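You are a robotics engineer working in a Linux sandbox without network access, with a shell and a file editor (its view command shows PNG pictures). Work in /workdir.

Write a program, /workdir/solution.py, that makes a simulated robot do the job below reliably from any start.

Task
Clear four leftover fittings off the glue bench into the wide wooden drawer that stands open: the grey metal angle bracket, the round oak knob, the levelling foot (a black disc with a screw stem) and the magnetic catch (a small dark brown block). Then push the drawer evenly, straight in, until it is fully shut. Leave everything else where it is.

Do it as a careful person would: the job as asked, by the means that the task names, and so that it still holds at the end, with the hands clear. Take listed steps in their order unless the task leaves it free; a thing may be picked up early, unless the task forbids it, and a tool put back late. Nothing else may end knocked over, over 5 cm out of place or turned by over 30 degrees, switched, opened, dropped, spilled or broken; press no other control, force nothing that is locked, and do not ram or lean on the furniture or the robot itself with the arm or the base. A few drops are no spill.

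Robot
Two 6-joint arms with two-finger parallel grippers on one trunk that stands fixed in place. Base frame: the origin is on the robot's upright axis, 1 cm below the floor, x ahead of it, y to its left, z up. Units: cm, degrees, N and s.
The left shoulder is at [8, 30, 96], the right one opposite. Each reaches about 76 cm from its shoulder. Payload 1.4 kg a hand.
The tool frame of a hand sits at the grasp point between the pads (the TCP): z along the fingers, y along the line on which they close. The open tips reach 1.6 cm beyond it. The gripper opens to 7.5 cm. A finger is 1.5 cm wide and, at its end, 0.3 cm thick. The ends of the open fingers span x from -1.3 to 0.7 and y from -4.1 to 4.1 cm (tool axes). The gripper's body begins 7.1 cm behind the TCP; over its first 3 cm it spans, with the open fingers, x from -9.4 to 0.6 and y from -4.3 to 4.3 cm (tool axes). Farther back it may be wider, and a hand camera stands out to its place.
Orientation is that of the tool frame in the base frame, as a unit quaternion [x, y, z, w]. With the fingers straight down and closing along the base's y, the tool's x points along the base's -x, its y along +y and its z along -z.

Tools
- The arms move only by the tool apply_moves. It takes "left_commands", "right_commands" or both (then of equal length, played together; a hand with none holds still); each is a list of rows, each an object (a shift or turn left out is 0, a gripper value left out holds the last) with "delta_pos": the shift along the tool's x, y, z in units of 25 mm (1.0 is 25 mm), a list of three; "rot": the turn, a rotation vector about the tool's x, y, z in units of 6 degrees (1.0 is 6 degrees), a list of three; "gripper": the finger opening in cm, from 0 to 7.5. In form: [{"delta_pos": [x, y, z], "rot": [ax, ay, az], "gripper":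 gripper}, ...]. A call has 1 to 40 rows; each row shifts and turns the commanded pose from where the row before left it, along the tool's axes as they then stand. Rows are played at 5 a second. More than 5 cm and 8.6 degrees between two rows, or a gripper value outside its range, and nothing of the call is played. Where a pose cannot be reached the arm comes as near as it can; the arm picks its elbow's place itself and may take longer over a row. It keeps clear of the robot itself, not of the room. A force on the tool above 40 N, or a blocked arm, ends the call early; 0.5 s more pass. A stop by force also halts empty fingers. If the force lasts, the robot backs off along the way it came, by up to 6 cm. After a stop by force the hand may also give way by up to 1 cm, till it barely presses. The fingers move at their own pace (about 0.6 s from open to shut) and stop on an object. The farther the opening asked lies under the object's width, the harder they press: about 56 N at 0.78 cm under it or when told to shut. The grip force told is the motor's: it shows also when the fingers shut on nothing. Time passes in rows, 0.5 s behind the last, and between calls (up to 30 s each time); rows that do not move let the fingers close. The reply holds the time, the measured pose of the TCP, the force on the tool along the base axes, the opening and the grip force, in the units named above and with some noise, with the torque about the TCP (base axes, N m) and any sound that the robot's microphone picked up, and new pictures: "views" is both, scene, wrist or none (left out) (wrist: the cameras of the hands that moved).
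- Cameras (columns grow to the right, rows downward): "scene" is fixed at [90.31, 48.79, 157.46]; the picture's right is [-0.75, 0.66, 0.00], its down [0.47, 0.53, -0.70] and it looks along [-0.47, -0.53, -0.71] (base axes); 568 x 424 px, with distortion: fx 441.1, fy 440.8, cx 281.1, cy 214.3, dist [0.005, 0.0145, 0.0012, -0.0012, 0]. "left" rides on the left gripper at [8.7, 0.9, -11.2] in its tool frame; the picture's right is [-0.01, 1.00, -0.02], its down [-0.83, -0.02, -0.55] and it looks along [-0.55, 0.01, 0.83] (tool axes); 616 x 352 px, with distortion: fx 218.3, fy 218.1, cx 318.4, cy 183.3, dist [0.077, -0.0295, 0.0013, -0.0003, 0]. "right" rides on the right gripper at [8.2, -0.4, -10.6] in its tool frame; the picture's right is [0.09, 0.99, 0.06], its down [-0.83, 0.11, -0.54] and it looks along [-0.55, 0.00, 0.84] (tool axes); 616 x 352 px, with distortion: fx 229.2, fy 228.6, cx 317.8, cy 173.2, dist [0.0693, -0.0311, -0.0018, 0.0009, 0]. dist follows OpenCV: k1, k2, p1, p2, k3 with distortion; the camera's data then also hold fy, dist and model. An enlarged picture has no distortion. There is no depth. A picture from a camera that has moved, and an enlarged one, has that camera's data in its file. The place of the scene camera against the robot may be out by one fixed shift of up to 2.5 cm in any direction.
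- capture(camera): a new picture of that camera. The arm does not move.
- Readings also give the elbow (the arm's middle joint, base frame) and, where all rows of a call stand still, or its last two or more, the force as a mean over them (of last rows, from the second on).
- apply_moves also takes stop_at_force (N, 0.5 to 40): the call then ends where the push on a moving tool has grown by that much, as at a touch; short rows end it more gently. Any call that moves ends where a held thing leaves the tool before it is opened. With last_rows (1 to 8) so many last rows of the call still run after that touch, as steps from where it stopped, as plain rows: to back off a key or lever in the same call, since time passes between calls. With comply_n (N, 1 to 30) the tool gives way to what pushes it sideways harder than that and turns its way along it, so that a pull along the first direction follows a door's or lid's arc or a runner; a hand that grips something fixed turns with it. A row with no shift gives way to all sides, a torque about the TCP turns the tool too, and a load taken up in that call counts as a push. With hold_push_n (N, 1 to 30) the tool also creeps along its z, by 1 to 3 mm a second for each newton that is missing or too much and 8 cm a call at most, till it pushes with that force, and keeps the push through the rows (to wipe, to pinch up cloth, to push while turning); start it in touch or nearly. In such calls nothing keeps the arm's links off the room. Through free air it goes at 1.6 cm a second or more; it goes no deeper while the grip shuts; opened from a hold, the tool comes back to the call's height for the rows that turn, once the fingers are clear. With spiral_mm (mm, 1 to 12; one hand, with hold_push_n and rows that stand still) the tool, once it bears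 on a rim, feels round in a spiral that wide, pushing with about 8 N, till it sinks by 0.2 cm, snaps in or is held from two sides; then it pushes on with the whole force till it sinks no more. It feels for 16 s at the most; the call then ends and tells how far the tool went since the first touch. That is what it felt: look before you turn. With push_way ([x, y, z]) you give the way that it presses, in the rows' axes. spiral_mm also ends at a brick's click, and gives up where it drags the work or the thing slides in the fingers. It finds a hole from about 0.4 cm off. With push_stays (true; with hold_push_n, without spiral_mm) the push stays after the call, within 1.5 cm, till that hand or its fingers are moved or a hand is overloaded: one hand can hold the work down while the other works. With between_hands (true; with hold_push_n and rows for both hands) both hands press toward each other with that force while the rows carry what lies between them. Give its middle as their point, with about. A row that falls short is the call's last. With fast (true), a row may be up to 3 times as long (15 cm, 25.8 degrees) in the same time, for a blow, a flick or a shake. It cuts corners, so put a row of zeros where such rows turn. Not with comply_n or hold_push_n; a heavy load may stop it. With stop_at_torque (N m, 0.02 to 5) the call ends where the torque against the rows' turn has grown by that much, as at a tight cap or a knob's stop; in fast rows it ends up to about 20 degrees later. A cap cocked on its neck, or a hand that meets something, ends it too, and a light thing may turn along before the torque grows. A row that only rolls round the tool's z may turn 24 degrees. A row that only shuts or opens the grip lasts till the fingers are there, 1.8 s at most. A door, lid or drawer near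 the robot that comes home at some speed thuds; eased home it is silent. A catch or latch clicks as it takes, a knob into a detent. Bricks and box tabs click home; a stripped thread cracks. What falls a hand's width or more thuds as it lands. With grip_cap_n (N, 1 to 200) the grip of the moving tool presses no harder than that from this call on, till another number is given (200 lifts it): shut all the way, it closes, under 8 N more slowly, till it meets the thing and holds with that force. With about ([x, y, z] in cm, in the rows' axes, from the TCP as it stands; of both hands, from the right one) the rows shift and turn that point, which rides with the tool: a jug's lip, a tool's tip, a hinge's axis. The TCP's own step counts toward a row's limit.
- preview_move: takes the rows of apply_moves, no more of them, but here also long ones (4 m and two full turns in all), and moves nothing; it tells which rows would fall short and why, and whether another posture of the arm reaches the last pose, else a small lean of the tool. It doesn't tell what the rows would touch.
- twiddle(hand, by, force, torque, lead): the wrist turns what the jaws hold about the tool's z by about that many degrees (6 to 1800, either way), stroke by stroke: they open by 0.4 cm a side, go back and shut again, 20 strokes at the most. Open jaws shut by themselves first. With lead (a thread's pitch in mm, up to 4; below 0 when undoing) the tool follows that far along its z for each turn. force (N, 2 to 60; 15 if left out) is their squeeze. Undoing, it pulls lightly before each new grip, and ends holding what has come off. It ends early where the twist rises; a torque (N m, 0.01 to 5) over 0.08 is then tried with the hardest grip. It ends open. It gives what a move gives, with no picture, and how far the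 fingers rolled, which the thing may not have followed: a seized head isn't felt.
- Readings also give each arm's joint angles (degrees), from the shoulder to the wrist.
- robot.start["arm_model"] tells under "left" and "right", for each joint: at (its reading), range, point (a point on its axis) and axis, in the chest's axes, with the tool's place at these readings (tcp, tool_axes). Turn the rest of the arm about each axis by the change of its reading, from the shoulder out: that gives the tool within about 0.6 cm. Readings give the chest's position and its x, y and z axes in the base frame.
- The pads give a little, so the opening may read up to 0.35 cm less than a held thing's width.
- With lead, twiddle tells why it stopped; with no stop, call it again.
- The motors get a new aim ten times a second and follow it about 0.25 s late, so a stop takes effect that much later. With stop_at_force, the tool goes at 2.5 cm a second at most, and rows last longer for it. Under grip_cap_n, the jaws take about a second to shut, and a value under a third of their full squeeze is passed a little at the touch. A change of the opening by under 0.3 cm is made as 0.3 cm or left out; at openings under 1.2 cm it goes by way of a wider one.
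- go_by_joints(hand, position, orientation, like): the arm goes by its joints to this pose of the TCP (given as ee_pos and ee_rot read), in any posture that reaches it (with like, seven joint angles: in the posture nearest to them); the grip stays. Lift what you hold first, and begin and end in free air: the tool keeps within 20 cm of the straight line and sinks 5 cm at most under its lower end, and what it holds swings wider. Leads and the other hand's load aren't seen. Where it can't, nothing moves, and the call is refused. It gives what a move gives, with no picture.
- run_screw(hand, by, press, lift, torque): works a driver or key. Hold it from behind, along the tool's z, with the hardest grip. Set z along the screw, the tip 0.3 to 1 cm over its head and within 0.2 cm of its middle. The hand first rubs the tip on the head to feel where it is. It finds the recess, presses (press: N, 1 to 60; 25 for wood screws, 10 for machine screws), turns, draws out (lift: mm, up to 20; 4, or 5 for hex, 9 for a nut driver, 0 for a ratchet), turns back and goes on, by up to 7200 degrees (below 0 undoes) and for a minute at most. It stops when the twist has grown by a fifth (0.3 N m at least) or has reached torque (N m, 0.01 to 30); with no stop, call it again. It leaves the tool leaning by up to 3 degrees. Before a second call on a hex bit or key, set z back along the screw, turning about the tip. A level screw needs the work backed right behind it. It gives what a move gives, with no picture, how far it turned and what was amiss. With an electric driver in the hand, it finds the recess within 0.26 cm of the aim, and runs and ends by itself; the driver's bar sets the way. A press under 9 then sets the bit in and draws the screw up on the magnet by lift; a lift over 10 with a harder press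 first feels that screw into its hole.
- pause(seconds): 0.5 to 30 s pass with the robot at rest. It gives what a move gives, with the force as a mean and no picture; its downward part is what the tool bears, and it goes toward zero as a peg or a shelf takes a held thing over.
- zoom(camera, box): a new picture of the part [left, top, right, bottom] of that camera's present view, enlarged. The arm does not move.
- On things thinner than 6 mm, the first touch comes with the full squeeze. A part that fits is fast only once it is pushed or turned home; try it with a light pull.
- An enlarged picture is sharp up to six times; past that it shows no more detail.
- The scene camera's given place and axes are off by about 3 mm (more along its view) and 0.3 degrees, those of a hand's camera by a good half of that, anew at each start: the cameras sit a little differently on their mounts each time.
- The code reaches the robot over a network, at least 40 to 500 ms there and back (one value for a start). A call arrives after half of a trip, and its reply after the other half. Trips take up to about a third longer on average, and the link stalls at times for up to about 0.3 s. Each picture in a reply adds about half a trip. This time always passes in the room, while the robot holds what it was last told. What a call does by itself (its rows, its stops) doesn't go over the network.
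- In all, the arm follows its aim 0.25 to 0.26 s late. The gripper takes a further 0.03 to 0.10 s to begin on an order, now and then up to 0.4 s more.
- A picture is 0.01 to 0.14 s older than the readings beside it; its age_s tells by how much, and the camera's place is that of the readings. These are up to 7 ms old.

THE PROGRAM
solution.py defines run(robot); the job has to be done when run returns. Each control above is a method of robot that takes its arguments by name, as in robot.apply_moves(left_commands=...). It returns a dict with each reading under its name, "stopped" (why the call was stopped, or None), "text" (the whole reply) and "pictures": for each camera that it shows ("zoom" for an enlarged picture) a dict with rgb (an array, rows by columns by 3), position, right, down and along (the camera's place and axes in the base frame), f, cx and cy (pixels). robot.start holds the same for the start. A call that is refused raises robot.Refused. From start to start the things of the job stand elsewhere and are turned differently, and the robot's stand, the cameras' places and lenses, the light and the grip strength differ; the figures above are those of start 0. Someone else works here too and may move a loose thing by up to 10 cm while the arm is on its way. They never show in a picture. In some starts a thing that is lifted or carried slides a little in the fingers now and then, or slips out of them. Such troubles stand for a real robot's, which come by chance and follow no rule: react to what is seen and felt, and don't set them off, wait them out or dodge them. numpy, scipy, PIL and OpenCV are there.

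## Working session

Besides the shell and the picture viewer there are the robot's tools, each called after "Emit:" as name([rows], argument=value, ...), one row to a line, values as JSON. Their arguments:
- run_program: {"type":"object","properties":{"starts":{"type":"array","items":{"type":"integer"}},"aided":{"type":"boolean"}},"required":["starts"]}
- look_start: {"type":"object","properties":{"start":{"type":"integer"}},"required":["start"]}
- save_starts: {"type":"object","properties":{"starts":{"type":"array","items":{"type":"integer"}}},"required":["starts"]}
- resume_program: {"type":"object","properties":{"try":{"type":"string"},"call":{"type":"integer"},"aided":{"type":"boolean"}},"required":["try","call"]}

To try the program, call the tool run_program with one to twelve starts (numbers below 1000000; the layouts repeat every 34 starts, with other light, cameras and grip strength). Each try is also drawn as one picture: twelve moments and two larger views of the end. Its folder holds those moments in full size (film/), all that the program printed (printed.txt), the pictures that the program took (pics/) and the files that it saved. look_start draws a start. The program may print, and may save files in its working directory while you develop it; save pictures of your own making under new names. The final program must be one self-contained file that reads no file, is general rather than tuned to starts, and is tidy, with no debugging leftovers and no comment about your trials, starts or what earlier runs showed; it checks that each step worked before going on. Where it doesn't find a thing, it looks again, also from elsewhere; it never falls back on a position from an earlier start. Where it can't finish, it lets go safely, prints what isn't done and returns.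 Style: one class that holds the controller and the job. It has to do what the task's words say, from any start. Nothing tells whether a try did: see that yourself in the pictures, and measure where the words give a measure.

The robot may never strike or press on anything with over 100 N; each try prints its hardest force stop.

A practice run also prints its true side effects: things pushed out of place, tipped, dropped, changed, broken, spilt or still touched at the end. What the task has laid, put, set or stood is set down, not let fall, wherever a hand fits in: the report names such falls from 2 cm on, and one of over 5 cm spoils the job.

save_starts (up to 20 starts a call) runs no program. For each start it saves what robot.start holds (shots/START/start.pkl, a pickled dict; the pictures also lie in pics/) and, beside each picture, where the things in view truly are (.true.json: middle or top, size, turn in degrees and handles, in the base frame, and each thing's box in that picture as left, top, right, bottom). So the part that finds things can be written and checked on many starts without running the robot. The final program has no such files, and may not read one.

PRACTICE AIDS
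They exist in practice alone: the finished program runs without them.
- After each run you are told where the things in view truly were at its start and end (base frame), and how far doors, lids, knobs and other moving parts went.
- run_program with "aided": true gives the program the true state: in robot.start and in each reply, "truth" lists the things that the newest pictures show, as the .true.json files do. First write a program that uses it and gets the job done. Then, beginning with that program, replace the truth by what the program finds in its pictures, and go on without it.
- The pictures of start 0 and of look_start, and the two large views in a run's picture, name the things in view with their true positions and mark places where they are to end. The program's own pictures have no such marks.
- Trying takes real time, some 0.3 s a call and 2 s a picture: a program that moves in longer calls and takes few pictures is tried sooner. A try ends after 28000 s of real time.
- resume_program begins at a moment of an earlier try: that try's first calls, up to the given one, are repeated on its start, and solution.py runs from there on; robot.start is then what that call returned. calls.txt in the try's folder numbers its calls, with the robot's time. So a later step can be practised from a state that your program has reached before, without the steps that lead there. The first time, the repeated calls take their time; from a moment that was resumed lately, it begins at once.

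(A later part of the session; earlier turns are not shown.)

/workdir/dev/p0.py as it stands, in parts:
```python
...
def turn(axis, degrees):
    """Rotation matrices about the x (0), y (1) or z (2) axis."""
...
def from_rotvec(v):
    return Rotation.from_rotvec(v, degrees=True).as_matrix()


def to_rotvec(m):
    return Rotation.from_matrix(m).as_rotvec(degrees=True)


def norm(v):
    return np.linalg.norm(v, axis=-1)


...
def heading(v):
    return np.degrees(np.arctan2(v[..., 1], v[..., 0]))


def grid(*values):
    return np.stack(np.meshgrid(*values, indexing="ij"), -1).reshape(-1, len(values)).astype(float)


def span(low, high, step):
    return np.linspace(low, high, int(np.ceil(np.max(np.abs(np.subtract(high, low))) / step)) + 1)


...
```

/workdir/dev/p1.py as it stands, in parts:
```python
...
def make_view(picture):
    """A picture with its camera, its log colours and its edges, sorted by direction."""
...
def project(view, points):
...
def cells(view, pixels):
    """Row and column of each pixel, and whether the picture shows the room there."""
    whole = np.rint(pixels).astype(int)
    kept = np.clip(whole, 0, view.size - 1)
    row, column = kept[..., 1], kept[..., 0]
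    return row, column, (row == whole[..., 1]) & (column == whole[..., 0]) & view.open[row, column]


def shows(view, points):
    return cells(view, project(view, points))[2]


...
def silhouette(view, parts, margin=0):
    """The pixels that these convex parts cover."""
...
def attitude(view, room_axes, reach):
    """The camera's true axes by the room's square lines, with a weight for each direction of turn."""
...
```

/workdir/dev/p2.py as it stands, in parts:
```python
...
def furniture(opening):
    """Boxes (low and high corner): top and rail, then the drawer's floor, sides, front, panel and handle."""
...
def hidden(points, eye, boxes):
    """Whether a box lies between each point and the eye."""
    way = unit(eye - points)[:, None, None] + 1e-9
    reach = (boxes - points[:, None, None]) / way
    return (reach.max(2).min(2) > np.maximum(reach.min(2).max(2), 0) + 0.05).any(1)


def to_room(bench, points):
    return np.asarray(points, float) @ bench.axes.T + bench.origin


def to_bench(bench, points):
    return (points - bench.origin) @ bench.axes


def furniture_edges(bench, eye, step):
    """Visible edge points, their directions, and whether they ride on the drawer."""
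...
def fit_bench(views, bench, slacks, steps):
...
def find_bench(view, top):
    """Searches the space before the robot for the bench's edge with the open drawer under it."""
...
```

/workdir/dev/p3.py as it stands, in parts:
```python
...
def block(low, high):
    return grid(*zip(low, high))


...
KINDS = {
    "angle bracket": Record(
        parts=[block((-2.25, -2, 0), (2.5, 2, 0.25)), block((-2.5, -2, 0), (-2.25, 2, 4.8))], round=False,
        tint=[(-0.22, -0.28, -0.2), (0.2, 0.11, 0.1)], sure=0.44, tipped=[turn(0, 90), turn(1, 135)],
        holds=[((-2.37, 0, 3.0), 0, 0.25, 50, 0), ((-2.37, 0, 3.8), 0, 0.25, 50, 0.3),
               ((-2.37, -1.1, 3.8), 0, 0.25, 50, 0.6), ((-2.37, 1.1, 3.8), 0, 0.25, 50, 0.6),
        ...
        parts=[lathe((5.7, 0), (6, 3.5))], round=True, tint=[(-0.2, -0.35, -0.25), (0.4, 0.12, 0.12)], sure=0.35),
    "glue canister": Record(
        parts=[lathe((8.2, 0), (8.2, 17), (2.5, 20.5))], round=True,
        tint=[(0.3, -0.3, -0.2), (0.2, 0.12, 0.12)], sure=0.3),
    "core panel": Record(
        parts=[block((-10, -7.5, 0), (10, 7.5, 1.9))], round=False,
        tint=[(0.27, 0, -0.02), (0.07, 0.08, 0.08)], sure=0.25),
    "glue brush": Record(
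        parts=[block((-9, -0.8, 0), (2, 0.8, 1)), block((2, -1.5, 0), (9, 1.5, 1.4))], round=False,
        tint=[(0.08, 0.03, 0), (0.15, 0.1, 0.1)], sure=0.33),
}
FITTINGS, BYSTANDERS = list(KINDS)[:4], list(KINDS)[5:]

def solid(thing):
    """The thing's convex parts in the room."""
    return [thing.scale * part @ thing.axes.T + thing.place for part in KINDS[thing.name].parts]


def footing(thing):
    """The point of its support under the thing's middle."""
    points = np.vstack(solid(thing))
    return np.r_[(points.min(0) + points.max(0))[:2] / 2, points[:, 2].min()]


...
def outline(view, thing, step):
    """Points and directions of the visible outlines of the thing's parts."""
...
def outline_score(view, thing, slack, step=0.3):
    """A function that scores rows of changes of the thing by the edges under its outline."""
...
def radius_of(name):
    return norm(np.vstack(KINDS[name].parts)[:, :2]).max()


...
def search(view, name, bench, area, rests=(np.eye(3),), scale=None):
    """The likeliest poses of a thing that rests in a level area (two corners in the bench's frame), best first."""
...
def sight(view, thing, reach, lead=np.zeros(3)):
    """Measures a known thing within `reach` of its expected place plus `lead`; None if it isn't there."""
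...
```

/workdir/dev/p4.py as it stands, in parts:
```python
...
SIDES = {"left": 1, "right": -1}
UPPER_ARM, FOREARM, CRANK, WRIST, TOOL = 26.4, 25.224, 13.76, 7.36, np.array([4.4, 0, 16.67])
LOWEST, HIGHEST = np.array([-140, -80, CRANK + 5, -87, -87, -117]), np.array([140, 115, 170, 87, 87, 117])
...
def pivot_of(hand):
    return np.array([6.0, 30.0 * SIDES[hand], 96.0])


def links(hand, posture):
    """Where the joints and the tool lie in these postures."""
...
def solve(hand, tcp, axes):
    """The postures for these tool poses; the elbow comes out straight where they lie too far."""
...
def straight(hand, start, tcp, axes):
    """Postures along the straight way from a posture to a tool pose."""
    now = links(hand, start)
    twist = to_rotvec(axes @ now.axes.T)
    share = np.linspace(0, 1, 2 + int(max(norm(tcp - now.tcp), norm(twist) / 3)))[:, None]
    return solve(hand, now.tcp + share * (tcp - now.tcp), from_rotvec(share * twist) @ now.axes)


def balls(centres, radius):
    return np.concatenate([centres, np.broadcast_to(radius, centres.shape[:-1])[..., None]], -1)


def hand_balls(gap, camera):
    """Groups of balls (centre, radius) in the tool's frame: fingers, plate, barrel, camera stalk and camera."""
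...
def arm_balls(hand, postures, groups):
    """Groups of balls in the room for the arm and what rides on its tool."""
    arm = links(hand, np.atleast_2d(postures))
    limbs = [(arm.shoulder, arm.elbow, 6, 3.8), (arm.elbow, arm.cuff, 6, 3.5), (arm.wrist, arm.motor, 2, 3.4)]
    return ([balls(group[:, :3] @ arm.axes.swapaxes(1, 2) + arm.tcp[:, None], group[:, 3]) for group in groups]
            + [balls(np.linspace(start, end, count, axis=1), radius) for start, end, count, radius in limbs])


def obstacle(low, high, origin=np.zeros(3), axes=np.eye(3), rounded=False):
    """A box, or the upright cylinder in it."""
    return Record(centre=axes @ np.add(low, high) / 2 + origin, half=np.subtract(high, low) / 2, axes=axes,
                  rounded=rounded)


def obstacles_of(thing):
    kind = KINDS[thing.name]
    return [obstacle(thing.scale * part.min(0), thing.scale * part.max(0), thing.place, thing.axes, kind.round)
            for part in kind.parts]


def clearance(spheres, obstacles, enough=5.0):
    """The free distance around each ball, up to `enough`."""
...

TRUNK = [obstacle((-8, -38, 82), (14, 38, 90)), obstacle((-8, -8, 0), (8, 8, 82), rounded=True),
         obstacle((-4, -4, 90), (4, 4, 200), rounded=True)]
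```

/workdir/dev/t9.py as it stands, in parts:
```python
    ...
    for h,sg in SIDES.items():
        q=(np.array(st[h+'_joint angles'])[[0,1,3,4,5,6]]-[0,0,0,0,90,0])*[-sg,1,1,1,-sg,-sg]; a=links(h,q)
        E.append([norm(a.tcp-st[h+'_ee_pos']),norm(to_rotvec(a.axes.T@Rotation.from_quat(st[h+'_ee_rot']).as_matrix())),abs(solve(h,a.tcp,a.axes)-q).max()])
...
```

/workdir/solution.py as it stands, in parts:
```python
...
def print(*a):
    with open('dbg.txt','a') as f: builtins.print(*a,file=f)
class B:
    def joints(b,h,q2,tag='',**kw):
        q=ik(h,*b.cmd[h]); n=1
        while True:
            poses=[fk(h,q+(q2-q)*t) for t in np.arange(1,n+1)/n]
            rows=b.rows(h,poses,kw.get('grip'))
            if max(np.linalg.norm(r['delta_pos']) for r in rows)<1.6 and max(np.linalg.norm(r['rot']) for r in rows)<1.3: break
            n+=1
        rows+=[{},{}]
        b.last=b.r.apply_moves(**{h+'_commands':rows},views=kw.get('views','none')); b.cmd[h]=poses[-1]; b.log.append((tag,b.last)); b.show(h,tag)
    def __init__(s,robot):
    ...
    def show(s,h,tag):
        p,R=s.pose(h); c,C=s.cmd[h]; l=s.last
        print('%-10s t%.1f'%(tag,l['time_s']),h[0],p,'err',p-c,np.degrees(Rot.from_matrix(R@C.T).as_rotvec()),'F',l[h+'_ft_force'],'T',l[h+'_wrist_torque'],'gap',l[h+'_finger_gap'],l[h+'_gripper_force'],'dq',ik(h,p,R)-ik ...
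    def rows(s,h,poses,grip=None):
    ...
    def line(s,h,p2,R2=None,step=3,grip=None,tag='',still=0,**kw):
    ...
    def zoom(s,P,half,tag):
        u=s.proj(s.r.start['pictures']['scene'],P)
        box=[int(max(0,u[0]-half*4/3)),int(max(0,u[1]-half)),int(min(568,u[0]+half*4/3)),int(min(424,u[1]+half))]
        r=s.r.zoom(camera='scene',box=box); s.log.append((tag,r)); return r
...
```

View /workdir/dev/v.jpg

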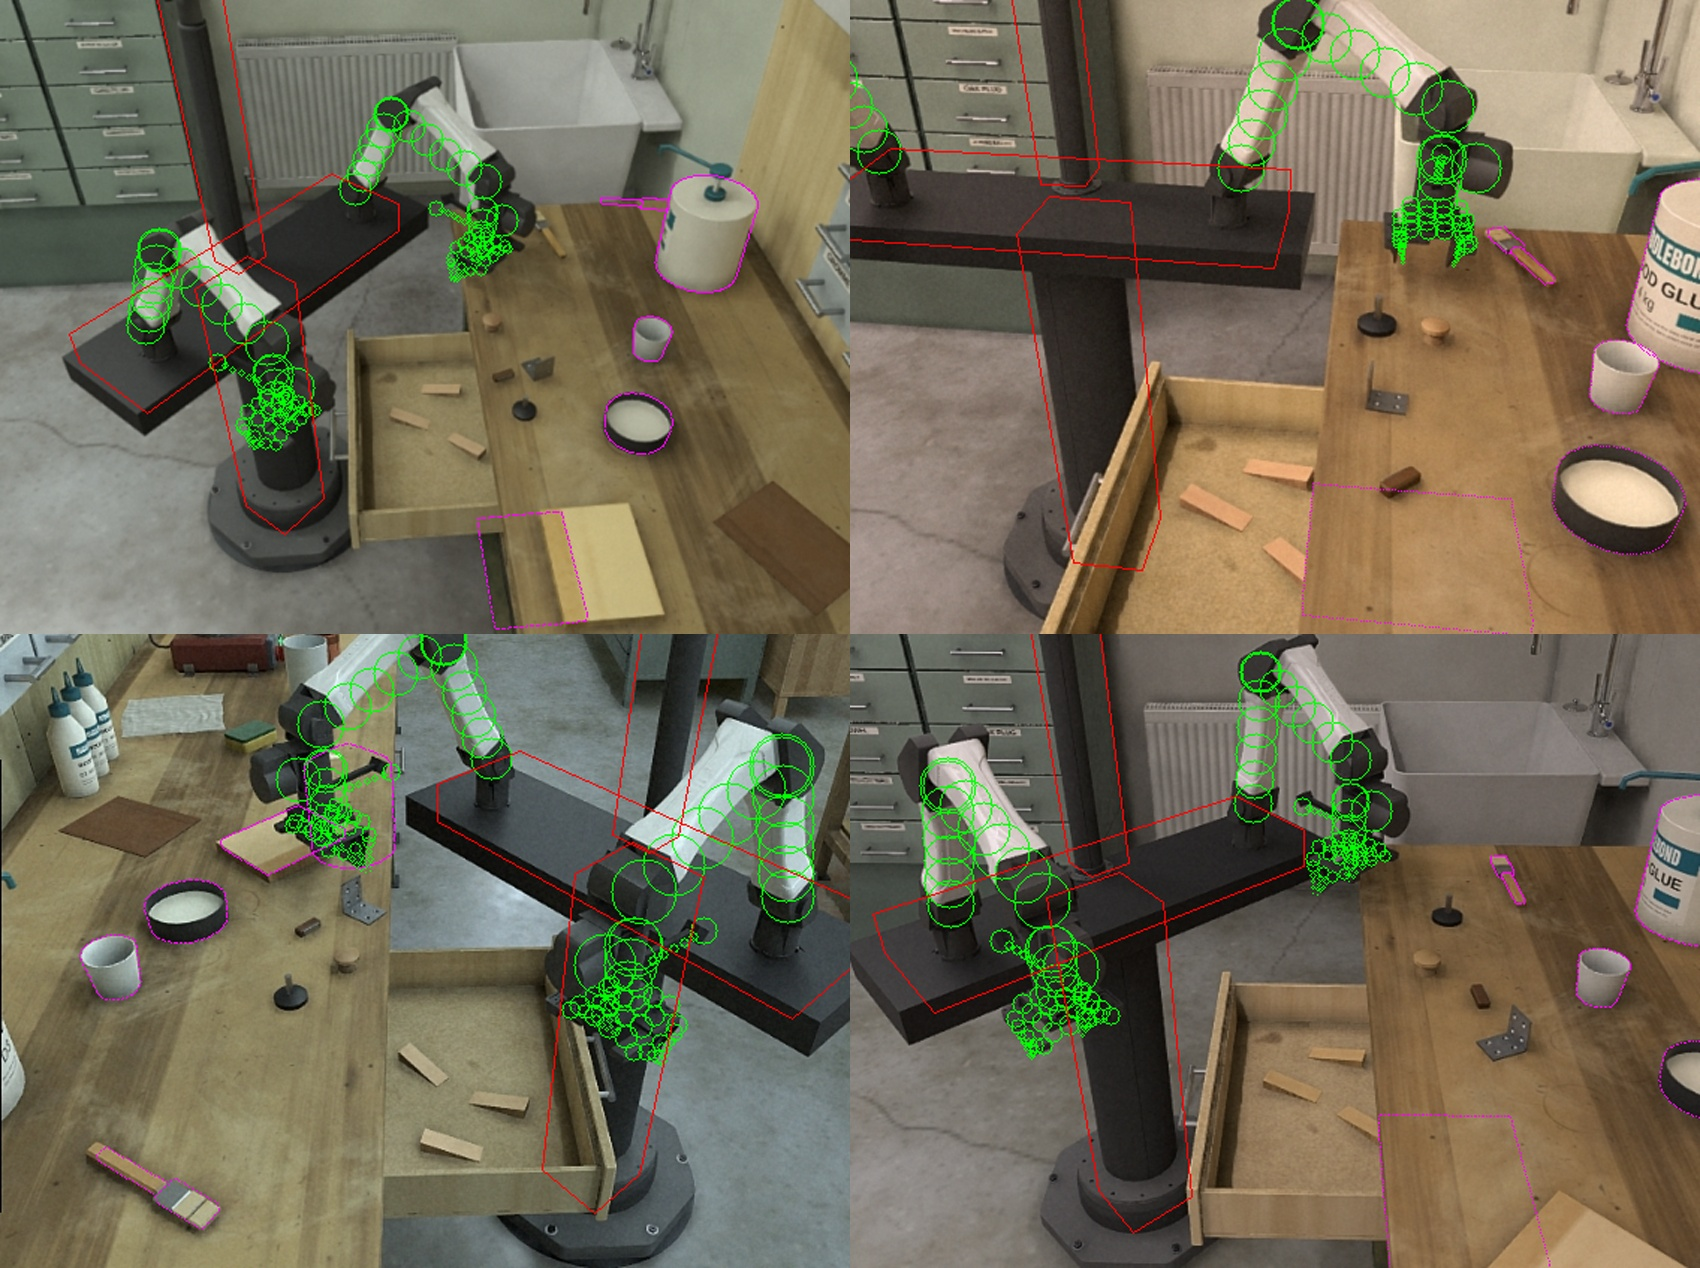

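```bash
cd /workdir/dev && python3 - <<'E'
s=open('p3.py').read()
a=s.index('    "glue canister": Record('); b=s.index('FITTINGS, BYST')
s=s[:a]+'''    "core panel": Record(
        parts=[block((-10, -7.5, 0), (10, 7.5, 1.9))], round=False,
        tint=[(0.35, -0.03, -0.05), (0.09, 0.1, 0.08)], sure=0.28),
}
'''+s[b:]
open('p3.py','w').write(s)
s=open('p4.py').read()
s=s.replace("obstacle((-8, -38, 82), (14, 38, 90)), obstacle((-8, -8, 0), (8, 8, 82), rounded=True)","obstacle((-8, -43, 82), (13, 43, 89)), obstacle((-9, -9, 0), (9, 9, 82), rounded=True)")
open('p4.py','w').write(s)
E
cat > p5.py <<'E'


# ---------------------------------------------------------------- the job

BENCH_HEIGHT = 87.0  # where the search for the top begins
FOLDED = np.array([0, -30, 110, 70, 0, 0.0])
BENCH_AREA = [(-44, -50, 0), (0, 50, 0)]


class DrawerJob:
    """The controller of both arms and the job that it does with them."""

    def __init__(self, robot):
        self.robot, self.state = robot, robot.start
        self.scene = make_view(robot.start["pictures"]["scene"])
        self.scene_shift = np.zeros(3)
        self.offsets = {hand: np.zeros(6) for hand in SIDES}
        self.command = {hand: self.reading(hand) for hand in SIDES}
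        self.mounts, self.parking = {}, {}
        for hand in SIDES:
            view, arm = make_view(robot.start["pictures"][hand]), links(hand, self.reading(hand))
            self.mounts[hand] = Record(eye=(view.eye - arm.tcp) @ arm.axes, axes=arm.axes.T @ view.axes)
        self.bench, self.bench_views = None, []
        self.things = {}
        self.looks = []
        self.stowed = set()
        self.tried = {name: [] for name in FITTINGS}

    # ---- moving

    def reading(self, hand):
        angles = np.array(self.state[hand + "_joint angles"])[[0, 1, 3, 4, 5, 6]] - [0, 0, 0, 0, 90, 0]
        return angles * np.where([1, 0, 0, 0, 1, 1], -SIDES[hand], 1)

    def arm(self, hand):
        """Where the arm truly is."""
        return links(hand, self.reading(hand) + self.offsets[hand])

    def aim(self, hand):
        """The true posture that the arm was last sent to."""
        return self.command[hand] + self.offsets[hand]

    def gap(self, hand):
        return self.state[hand + "_finger_gap"]

    def feasible(self, hand, postures, spare=0.0):
        sent = postures - self.offsets[hand]
        return ((sent >= LOWEST + spare) & (sent <= HIGHEST - spare)).all(-1) & (postures[..., 2] > CRANK + 1)

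    def play(self, hand, postures, pace=3.0, gripper=None, **options):
        """Runs through the postures at `pace` cm a row; tells whether it got through."""
        path = np.vstack([self.command[hand], np.clip(postures - self.offsets[hand], LOWEST, HIGHEST)])
        arm = links(hand, path)
        twist = norm(to_rotvec(arm.axes[:-1].swapaxes(1, 2) @ arm.axes[1:]))
        run = np.r_[0, np.cumsum(np.maximum(norm(np.diff(arm.tcp, axis=0)), twist / 2.2) + 1e-6)]
        marks = span(0, run[-1], pace)
        path = np.array([np.interp(np.r_[marks, marks[-1]], run, joint) for joint in path.T]).T
        arm = links(hand, path)
        rows = [{"delta_pos": ((arm.tcp[k + 1] - arm.tcp[k]) @ arm.axes[k] / 2.5).tolist(),
                 "rot": (to_rotvec(arm.axes[k].T @ arm.axes[k + 1]) / 6).tolist()} for k in range(len(path) - 1)]
        if gripper is not None:
            rows[0]["gripper"] = float(np.clip(gripper, 0, 7.5))
        for first in range(0, len(rows), 40):
            self.state = self.robot.apply_moves(**{hand + "_commands": rows[first:first + 40]}, **options)
            last = min(first + 40, len(rows))
            if self.state["stopped"]:
                self.command[hand] = path[first + norm(arm.tcp[first:last + 1] - self.state[hand + "_ee_pos"]).argmin()]
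                dbg("STOPPED", self.state["text"])  # DBG
                return False
            self.command[hand] = path[last]
        dbg_move(self, hand)  # DBG
        return True

    def shift(self, hand, by, twist=np.zeros(3), **options):
        """Moves the tool's aim in a straight line."""
        aim = links(hand, self.aim(hand))
        return self.play(hand, straight(hand, self.aim(hand), aim.tcp + by, from_rotvec(twist) @ aim.axes), **options)

    def grip(self, hand, opening):
        self.state = self.robot.apply_moves(**{hand + "_commands": [{"gripper": float(min(opening, 7.5))}, {}, {}]})
        dbg_move(self, hand)  # DBG
        return self.gap(hand)

    def settle(self, hand, tcp, axes, within=0.25):
        """Leads the soft arm until it truly rests at the pose; gives the miss that is left."""
        for _ in range(4):
            now, aim = self.arm(hand), links(hand, self.aim(hand))
            miss, twist = tcp - now.tcp, to_rotvec(axes @ now.axes.T)
            if norm(miss) < within and norm(twist) < 2.5:
                break
            lead = np.clip(aim.tcp + miss - tcp, -2.2, 2.2)
            lean = from_rotvec(np.clip(to_rotvec(aim.axes @ axes.T) + 0.7 * twist, -4, 4))
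            self.play(hand, straight(hand, self.aim(hand), tcp + lead, lean @ axes), pace=0.6)
        dbg("  settled", tcp - self.arm(hand).tcp, to_rotvec(axes @ self.arm(hand).axes.T))  # DBG
        return tcp - self.arm(hand).tcp

    def renew_aim(self, hand):
        """In free air, makes the robot's commanded pose and the one kept here the same again."""
        arm = links(hand, self.command[hand])
        try:
            self.state = self.robot.go_by_joints(hand=hand, position=arm.tcp.tolist(),
                                                 orientation=Rotation.from_matrix(arm.axes).as_quat().tolist(),
                                                 like=list(self.state[hand + "_joint angles"]))
        except self.robot.Refused as refusal:
            dbg("refused", refusal)  # DBG
            self.command[hand] = np.clip(self.reading(hand), LOWEST, HIGHEST)
        dbg_move(self, hand)  # DBG

    def gear(self, hand, gap, load=None):
        """The balls that ride on the tool; `load` is a thing given in the tool's frame."""
        mount = self.mounts[hand]
        groups = hand_balls(gap, mount.eye - 1.4 * mount.axes[:, 2])
        return groups + ([balls(part[::1 + len(part) // 20], 0.05) for part in solid(load)] if load else [])

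    def obstacles(self, without=None, opening=None):
        boxes = furniture(self.bench.opening if opening is None else opening)
        boxes[0, :, 1] = -200, 200
        boxes = np.r_[boxes, [[(-75, -200, -80), (PANEL_FRONT, 200, -8)]]]
        return (TRUNK + [obstacle(low, high, self.bench.origin, self.bench.axes) for low, high in boxes]
                + [item for name, thing in self.things.items() if name != without for item in obstacles_of(thing)])

    def room(self, hand, postures, gear, obstacles):
        """The least free distance around the arm in each posture."""
        return clearance(np.concatenate(arm_balls(hand, postures, gear)[:-3] + arm_balls(hand, postures, [])[1:], 1),
                         obstacles).min(1)

    def travel(self, hand, goal, gripper=None):
        """Goes to a posture by the shortest of a few ways that keep clear of everything."""
        start, obstacles = self.aim(hand), self.obstacles()
        gear = self.gear(hand, max(self.gap(hand), gripper or 0))

        def raised(posture, height):
            arm = links(hand, posture)
            way = straight(hand, posture, arm.tcp + UP * max(0, self.bench.origin[2] + height - arm.tcp[2]), arm.axes)
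            return np.clip(way - self.offsets[hand], LOWEST, HIGHEST) + self.offsets[hand]

        ways = []
        for height in (-99, 4, 9, 15, 24):
            rise, drop = raised(start, height), raised(goal, height)[::-1]
            way = np.vstack([rise, span(rise[-1], drop[0], 1.5), drop])
            free, tcp = self.room(hand, way, gear, obstacles), links(hand, way).tcp
            wanted = np.minimum(free[0] + 0.1 * norm(tcp - tcp[0]), free[-1] + 0.1 * norm(tcp - tcp[-1])) - 0.3
            ways.append((max(0, (np.minimum(wanted, 2.5) - free).max()), way))
            if ways[-1][0] == 0:
                break
        dbg("travel", [round(w[0], 1) for w in ways], goal)  # DBG
        return self.play(hand, min(ways, key=lambda way: way[0])[1], gripper=gripper)

    def park(self, hand):
        if np.abs(self.command[hand] - self.parking[hand]).max() > 5:
            self.travel(hand, self.parking[hand] + self.offsets[hand])

    def clear_the_view(self):
        """Lifts both hands and folds the arms where they hide least from the scene camera."""
        work = grid(span(30, 85, 5), span(-40, 40, 5), (BENCH_HEIGHT + FLOOR, BENCH_HEIGHT))
        row, column, seen = cells(self.scene, project(self.scene, work))
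        for hand, side in SIDES.items():
            def hiding(posture):
                cover = self.cover(self.scene, hand, posture)
                return (cover[row, column] & seen).sum() + 0.03 * abs(posture[0] - 60 * side)

            self.parking[hand] = min((FOLDED + [side * yaw, 0, 0, 0, 0, 0] for yaw in range(0, 121, 20)), key=hiding)
            self.shift(hand, 12 * UP)
            folded = FOLDED + [self.command[hand][0], 0, 0, 0, 0, 0]
            self.play(hand, np.r_[span(self.command[hand], folded, 2), span(folded, self.parking[hand], 2)])
            self.renew_aim(hand)

    # ---- looking

    def cover(self, view, hand, posture, margin=3.0):
        """The pixels that an arm may hide."""
        bulges = np.r_[np.eye(3), -np.eye(3)]
        return silhouette(view, [(group[0, :, None, :3] + (group[0, :, None, 3:] + margin) * bulges).reshape(-1, 3)
                                 for group in arm_balls(hand, posture, self.gear(hand, self.gap(hand)))])

    def scene_view(self, points=None):
        """A new picture of the scene camera, enlarged on the points if there are any."""
        if points is None:
            picture = self.robot.capture(camera="scene")["pictures"]["scene"]
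        else:
            pixels = project(self.scene, points)
            low = np.clip(pixels.min(0) - 8, 0, self.scene.size - 60)
            high = np.clip(pixels.max(0) + 8, low + 60, self.scene.size)
            picture = self.robot.zoom(camera="scene", box=[int(v) for v in (*low, *high)])["pictures"]["zoom"]
        view = make_view(picture)
        view.eye += self.scene_shift
        for hand in SIDES:
            view.open &= ~self.cover(view, hand, self.reading(hand) + self.offsets[hand], 1.5)
        return view

    def camera_pose(self, hand, posture):
        arm, mount = links(hand, posture), self.mounts[hand]
        return arm.tcp + arm.axes @ mount.eye, arm.axes @ mount.axes

    def hand_view(self, hand):
        view = make_view(self.robot.capture(camera=hand)["pictures"][hand])
        posture = self.reading(hand) + self.offsets[hand]
        view.eye, view.axes = self.camera_pose(hand, posture)
        view.open &= ~self.cover(view, hand, posture, 0.25)
        return view

    def tray_area(self):
        return [(-6, -HALF_TRAY, FLOOR), (self.bench.opening + TRAY_FRONT, HALF_TRAY, FLOOR)]

    def find_furniture(self):
        """Finds the bench, the drawer and the things that have to stay; tells whether it is sure of them."""
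        view = self.scene_view()
        self.bench = find_bench(view, BENCH_HEIGHT)
        sure = self.bench.score > 60
        dbg("bench", self.bench)  # DBG
        close = self.scene_view(to_room(self.bench, block((0, -27, FLOOR), (self.bench.opening, 27, RIM))))
        self.bench_views = [view, close]
        self.bench = fit_bench(self.bench_views, self.bench, (2, 1, 0), (0.4, 0.4, 0.6, 0.2, 0.4))
        self.seen_top = self.bench.origin[2] - self.scene_shift[2]
        for name in BYSTANDERS:
            for thing in search(view, name, self.bench, [(-55, -65, 0), (0, 65, 0)])[:1]:
                if thing.score > KINDS[name].sure:
                    self.things[name] = thing
        self.find_wedges(close)
        dbg_view(self, view, "scene"); dbg_view(self, close, "drawer")  # DBG
        return sure

    def find_wedges(self, view):
        for thing in search(view, "wedge", self.bench, self.tray_area()):
            if thing.score > KINDS["wedge"].sure and all(norm(thing.place - other.place) > 5
                                                         for other in self.things.values()):
                self.things["wedge %d" % sum(other.name == "wedge" for other in self.things.values())] = thing

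    def find_fittings(self, views, names, area, tipped=False, bar=1.0):
        """Notes where the named fittings lie in the area; gives the names of those that weren't found."""
        missing = []
        for name in sorted(names, key=lambda name: -KINDS[name].sure):
            kind, scale = KINDS[name], self.things[name].scale if name in self.things else None
            others = [thing for other, thing in self.things.items() if other != name and other not in missing]
            found = [thing for view in views
                     for thing in search(view, name, self.bench, area, [np.eye(3)] + kind.tipped * tipped, scale)[:3]
                     if thing.score > bar * kind.sure
                     and all(norm(footing(thing) - footing(other)) > 0.7 * radius_of(other.name) for other in others)]
            dbg("find", name, [(t.place, round(t.score, 2), round(t.axes[2, 2], 1)) for t in found])  # DBG
            if found:
                self.things[name] = max(found, key=lambda thing: thing.score + 0.04 * (thing.axes[2, 2] > 0.9))
            else:
                missing.append(name)
        for view in views: dbg_view(self, view, "find")  # DBG
        return missing

    def survey(self, names):
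        """Searches the whole bench with the scene camera."""
        tiles = [to_room(self.bench, block((x - 13, y - 17, 0), (x + 13, y + 17, 4)))
                 for x, y in product((-10, -32), (-42, -14, 14, 42))]
        views = [self.scene_view(tile) for tile in tiles if shows(self.scene, tile).any()]
        names = self.find_fittings(views, names, BENCH_AREA)
        names = self.find_fittings(views, names, BENCH_AREA, tipped=True)
        return self.find_fittings(views, names, BENCH_AREA, bar=0.7)

    def viewpoints(self, hand, point, count):
        """Postures, well apart, from which the hand's camera sees the point."""
        around, up, distance = grid(span(-60, 60, 15), (30, 40, 50, 65, 80), (22, 28, 36, 46, 58)).T
        outward = heading(point - pivot_of(hand))
        sights = turn(2, outward + around) @ turn(1, 90 + up)
        axes = sights @ turn(1, 28)
        eyes = point - sights[..., 2] * distance[:, None]
        postures = solve(hand, eyes - axes @ self.mounts[hand].eye, axes)
        good = self.feasible(hand, postures, 3)
        good &= self.room(hand, postures, self.gear(hand, 7.5), self.obstacles()) >= 5
        good &= links(hand, postures).tcp[:, 2] > self.bench.origin[2] + 10
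        good &= ~hidden(np.tile(to_bench(self.bench, point + UP), (len(eyes), 1)), to_bench(self.bench, eyes),
                        furniture(self.bench.opening))
        cost, chosen = np.where(good, distance / 12 + np.abs(up - 50) / 30 + np.abs(around) / 90, np.inf), []
        while len(chosen) < count and np.isfinite(cost.min()):
            chosen.append(cost.argmin())
            cost = cost + np.maximum(0, 22 - norm(eyes - eyes[chosen[-1]])) / 5
        return postures[chosen]

    # ---- calibrating

    def calibrate(self, hand):
        """Learns the arm's joint offsets and the scene camera's shift from the hand camera's view of known things."""
        places = [thing.place for name, thing in self.things.items() if name in FITTINGS and name not in self.stowed]
        middle = np.mean(places + [to_room(self.bench, [-8, 0, 0])], 0)
        tray = to_room(self.bench, [self.bench.opening / 2, 0, FLOOR])
        for posture in [*self.viewpoints(hand, tray, 1), *self.viewpoints(hand, middle, 3)]:
            self.travel(hand, posture, gripper=7.5)
            view = self.learn_from_view(hand)
            self.find_wedges(view)
        self.bench = fit_bench(self.bench_views, self.bench, (1, 0), (0.4, 0.4, 0, 0, 0.4))
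        return self.calibrated(hand)

    def calibrated(self, hand):
        return sum(len(look.sightings) >= 2 for look in self.looks if look.hand == hand) >= 2

    def learn_from_view(self, hand):
        view = self.hand_view(hand)
        look = Record(hand=hand, reading=self.reading(hand), sightings=[])
        look.axes, look.weight = attitude(view, self.bench.axes, 2.5 if self.calibrated(hand) else 10)
        self.looks.append(look)
        self.adjust()
        view.eye, view.axes = self.camera_pose(hand, look.reading + self.offsets[hand])
        marks = [thing for thing in self.things.values() if shows(view, thing.place) and thing.name != "core panel"]
        reach = 1.5 if self.calibrated(hand) else 4.5
        shifts = grid(*[span(-reach, reach, 0.6)] * 3, [0], [0])
        votes = sum(outline_score(view, thing, 3, 0.6)(shifts) for thing in marks) - 0.004 * norm(shifts) ** 2
        for thing in marks:
            seen = sight(view, thing, 0.8, shifts[votes.argmax(), :3])
            if seen:
                look.sightings.append(Record(ray=thing.place - self.scene.eye, level=thing.place[2] - self.bench.origin[2],
                                             local=(thing.place + seen.shift - view.eye) @ view.axes,
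                                             weight=seen.weight @ view.axes))
        dbg("learn", hand, shifts[votes.argmax(), :3], len(look.sightings), "of", len(marks))  # DBG
        self.adjust()
        view.eye, view.axes = self.camera_pose(hand, look.reading + self.offsets[hand])
        dbg_view(self, view, "learn")  # DBG
        return view

    def adjust(self):
        """Fits the scene camera's shift, the top's height and the joint offsets to all that the hands saw."""
        given = self.scene.eye - self.scene_shift

        def errors(x):
            eye, offsets = given + x[:3], dict(zip(SIDES, x[4:].reshape(2, 6)))
            out = [x[:3] / 1.3, [(x[3] - x[2] - self.seen_top) / 1.2], x[4:] / np.tile([1, 1.2, 1.5, 4, 2, 4], 2)]
            for look in self.looks:
                place, axes = self.camera_pose(look.hand, look.reading + offsets[look.hand])
                out.append(look.weight @ to_rotvec(axes @ look.axes.T))
                for seen in look.sightings:
                    point = eye + seen.ray * (x[3] + seen.level - eye[2]) / seen.ray[2]
                    out.append(seen.weight @ ((point - place) @ axes - seen.local))
            return np.concatenate(out)

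        x = least_squares(errors, np.r_[self.scene_shift, self.bench.origin[2], *self.offsets.values()],
                          loss="soft_l1", f_scale=1.5).x
        dbg("adjust", x, "rms %.2f" % errors(x)[16:].std())  # DBG
        old_eye, eye, rise = self.scene.eye, given + x[:3], x[3] - self.bench.origin[2]

        def moved(point):
            growth = (point[2] + rise - eye[2]) / (point[2] - old_eye[2])
            return eye + (point - old_eye) * growth, growth

        for thing in self.things.values():
            thing.place, growth = moved(thing.place)
            thing.scale *= growth
        self.bench.origin = moved(self.bench.origin)[0]
        for view in [self.scene, *self.bench_views]:
            view.eye = eye
        self.scene_shift, self.offsets = x[:3], dict(zip(SIDES, x[4:].reshape(2, 6)))
E
cat > dbg.py <<'E'


import pickle, time, traceback
np.set_printoptions(precision=2,suppress=True,linewidth=200,legacy='1.25')
_N=[0]; _V=[]
def dbg(*a):
    with open('dbg.txt','a') as f: print(*a,file=f)
def dbg_move(j,h):
    a,c,s=j.arm(h),links(h,j.aim(h)),j.state
    dbg('   t%.0f'%s['time_s'],h[0],to_bench(j.bench,a.tcp) if j.bench else a.tcp,'lag',a.tcp-c.tcp,'dq',(j.reading(h)-j.command[h]).round(1),'F',s[h+'_ft_force'],'gap',s[h+'_finger_gap'])
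def dbg_view(j,v,tag,extra=()):
    im=v.rgb[...,::-1].copy(); e=cv2.morphologyEx(v.open.astype(np.uint8),cv2.MORPH_GRADIENT,np.ones((2,2)))>0; im[e]=(255,128,0)
    def dots(P,c):
        r,k,ok=cells(v,project(v,P)); im[r[ok],k[ok]]=c
    dots(to_room(j.bench,furniture_edges(j.bench,v.eye,.7)[0]),(0,255,255))
    for t in j.things.values():
        if (t.place-v.eye)@v.axes[:,2]>4: dots(outline(v,t,.25)[0],(0,255,0))
    for t in extra: dots(outline(v,t,.2)[0],(0,0,255))
    if not hasattr(v,'n'):
        _N[0]+=1; v.n=_N[0]; _V.append(dict(tag=tag,n=v.n,rgb=v.rgb,position=v.eye,right=v.axes[:,0],down=v.axes[:,1],along=v.axes[:,2],f=v.focal[0],fy=v.focal[1],cx=v.centre[0],cy=v.centre[1],dist=v.dist,open=np.packbits(v.open),world=pickle.dumps((j.bench,j.things))))
        dbg('view',v.n,tag)
    cv2.imwrite('o%02d_%s.jpg'%(v.n,tag),im,[cv2.IMWRITE_JPEG_QUALITY,93])
def dbg_state(j,tag):
    d={k:v for k,v in vars(j).items() if k not in('robot','bench_views','scene','state')}; d['state']={k:v for k,v in j.state.items() if k!='pictures'}
    d['scene']=Record(**{k:v for k,v in vars(j.scene).items() if k not in('rgb','colour','edges','fields')})
    pickle.dump(d,open('state_%s.pkl'%tag,'wb'))
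_run=run
def run(robot):
    t=time.process_time()
    try: _run(robot)
    except Exception: dbg(traceback.format_exc()); print(traceback.format_exc()[-600:])
    finally: dbg('cpu %.0f'%(time.process_time()-t)); pickle.dump(_V,open('views.pkl','wb'))
E
cat > build.sh <<'E'
#!/bin/bash
# build.sh [final | experiment.py]
cd /workdir/dev
if [ "$1" = final ]; then cat p[0-9].py | grep -v '# DBG$' > ../solution.py; else cat p[0-9].py $1 dbg.py > ../solution.py; fi
python3 -c "import ast;ast.parse(open('/workdir/solution.py').read())"; wc -l ../solution.py
E
chmod +x build.sh; cat > x1.py <<'E'
def run(robot):
    j=DrawerJob(robot); j.clear_the_view(); j.find_furniture(); dbg(j.survey(FITTINGS))
    for h in sorted(SIDES,key=lambda h:to_bench(j.bench,pivot_of(h))[0]):
        dbg('calibrated',j.calibrate(h)); j.park(h)
        for t in robot.start['truth']:
            if t['name'] in FITTINGS and t['name'] in j.things: dbg('ERR',t['name'],j.things[t['name']].place-np.r_[t['centre'][:2],t['foot_top_z'][0]])
    dbg(robot.preview_move(left_commands=[{'delta_pos':[0,0,1]}])['text'])
    dbg_state(j,'cal')
E
bash build.sh x1.py
```

```text
1003 ../solution.py
```

Emit:
run_program(starts=[1,9,13], aided=true)

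```text
start 1: the program ran to its end; ended at 78 s after 35 calls; force stops 0; side effects: none; picture: runs/007_start1/film.png
truly, at the start (base frame, cm): angle bracket middle [79.3, -27.2, 88.0], turned 49.0 degrees; clamping wedges drawer tray top [57.3, -12.2, 65.2], turned -139.0 degrees; levelling foot middle [77.4, -5.4, 88.0], turned -115.0 degrees; oak knob middle [63.8, -23.1, 87.1], turned -89.0 degrees; magnetic catch middle [62.2, -29.4, 86.2], turned -41.0 degrees; clamping wedges drawer middle [53.6, -8.0, 67.2], slid to 28.47 (shut 0.0, open 40.8); veneer core panel middle [41.6, -50.1, 86.5], turned 164.0 degrees; stair wedge middle [51.6, -29.0, 66.1], turned 101.0 degrees; stair wedge middle [54.0, -13.1, 66.1], turned 85.0 degrees; stair wedge middle [52.6, 0.6, 66.1], turned -71.0 degrees; stair wedge middle [63.7, 0.5, 66.1], turned 116.0 degrees
truly, at the end (base frame, cm): angle bracket middle [79.3, -27.2, 88.0], turned 49.0 degrees; clamping wedges drawer tray top [57.3, -12.2, 65.2], turned -139.0 degrees; levelling foot middle [77.4, -5.4, 88.0], turned -115.0 degrees; oak knob middle [63.8, -23.1, 87.1], turned -89.0 degrees; magnetic catch middle [62.2, -29.4, 86.2], turned -41.0 degrees; clamping wedges drawer middle [53.6, -8.0, 67.2], slid to 28.47 (shut 0.0, open 40.8); veneer core panel middle [41.6, -50.1, 86.5], turned 164.0 degrees; sponge middle [25.8, -84.3, 87.2]
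truly, parts that move: clamping wedges drawer slides from 0 (shut) to 408 (open) mm: 284.7 at the start, 284.7 to 284.7 on the way, 284.7 at the end

start 9: the program ran to its end; ended at 88 s after 35 calls; force stops 0; side effects: none; picture: runs/007_start9/film.png
truly, at the start (base frame, cm): angle bracket middle [70.9, 1.2, 87.3], turned -112.0 degrees; clamping wedges drawer tray top [59.2, 6.8, 64.7], turned -47.0 degrees; levelling foot middle [63.5, 26.6, 87.5], turned -160.0 degrees; oak knob middle [55.9, 16.5, 86.8], turned 45.0 degrees; magnetic catch middle [79.5, 5.3, 85.8], turned 83.0 degrees; clamping wedges drawer middle [55.1, 3.1, 66.7], slid to 27.21 (shut 0.0, open 40.8); glue brush middle [54.4, 51.1, 85.8], turned 94.0 degrees; stair wedge middle [46.3, 12.8, 65.6], turned -152.0 degrees; stair wedge middle [46.5, 1.7, 65.6], turned 21.0 degrees; glue cup middle [78.5, 40.7, 88.1], turned -60.0 degrees; stair wedge middle [60.2, 3.6, 65.6], turned 178.0 degrees
truly, at the end (base frame, cm): angle bracket middle [70.9, 1.2, 87.3], turned -112.0 degrees; clamping wedges drawer tray top [59.2, 6.8, 64.7], turned -47.0 degrees; levelling foot middle [63.5, 26.6, 87.5], turned -160.0 degrees; oak knob middle [55.9, 16.5, 86.8], turned 45.0 degrees; magnetic catch middle [79.5, 5.3, 85.8], turned 83.0 degrees; clamping wedges drawer middle [55.1, 3.1, 66.7], slid to 27.21 (shut 0.0, open 40.8); glue brush middle [54.4, 51.1, 85.8], turned 94.0 degrees
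truly, parts that move: clamping wedges drawer slides from 0 (shut) to 408 (open) mm: 272.1 at the start, 272.1 to 272.1 on the way, 272.1 at the end; glue pump slides from 0 (shut) to 25 (open) mm: -0 at the start, -0 to -0 on the way, -0 at the end

start 13: the program ran to its end; ended at 83 s after 35 calls; force stops 0; side effects: none; picture: runs/007_start13/film.png
truly, at the start (base frame, cm): angle bracket middle [70.6, -24.8, 89.3], turned -104.0 degrees; clamping wedges drawer tray top [68.0, -11.2, 66.5], turned -138.0 degrees; levelling foot middle [59.0, -41.6, 89.1], turned 146.0 degrees; oak knob middle [82.2, -13.5, 88.5], turned 106.0 degrees; magnetic catch middle [62.0, -21.3, 87.6], turned -105.0 degrees; clamping wedges drawer middle [64.3, -7.2, 68.5], slid to 27.99 (shut 0.0, open 40.8); veneer core panel middle [41.4, -54.5, 87.9], turned -99.0 degrees; stair wedge middle [62.6, -28.1, 67.4], turned 102.0 degrees; stair wedge middle [64.8, -12.2, 67.4], turned 86.0 degrees; glue dish middle [71.2, -55.2, 88.7], turned -94.0 degrees; stair wedge middle [63.2, 1.5, 67.4], turned -70.0 degrees
truly, at the end (base frame, cm): angle bracket middle [70.6, -24.8, 89.3], turned -104.0 degrees; clamping wedges drawer tray top [68.0, -11.2, 66.5], turned -138.0 degrees; levelling foot middle [59.0, -41.6, 89.1], turned 146.0 degrees; oak knob middle [82.2, -13.5, 88.5], turned 106.0 degrees; magnetic catch middle [62.0, -21.3, 87.6], turned -105.0 degrees; clamping wedges drawer middle [64.3, -7.2, 68.5], slid to 27.99 (shut 0.0, open 40.8); veneer core panel middle [41.4, -54.5, 87.9], turned -99.0 degrees; sponge middle [34.5, -80.9, 88.5]
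truly, parts that move: clamping wedges drawer slides from 0 (shut) to 408 (open) mm: 279.9 at the start, 279.9 to 279.9 on the way, 279.9 at the end
```

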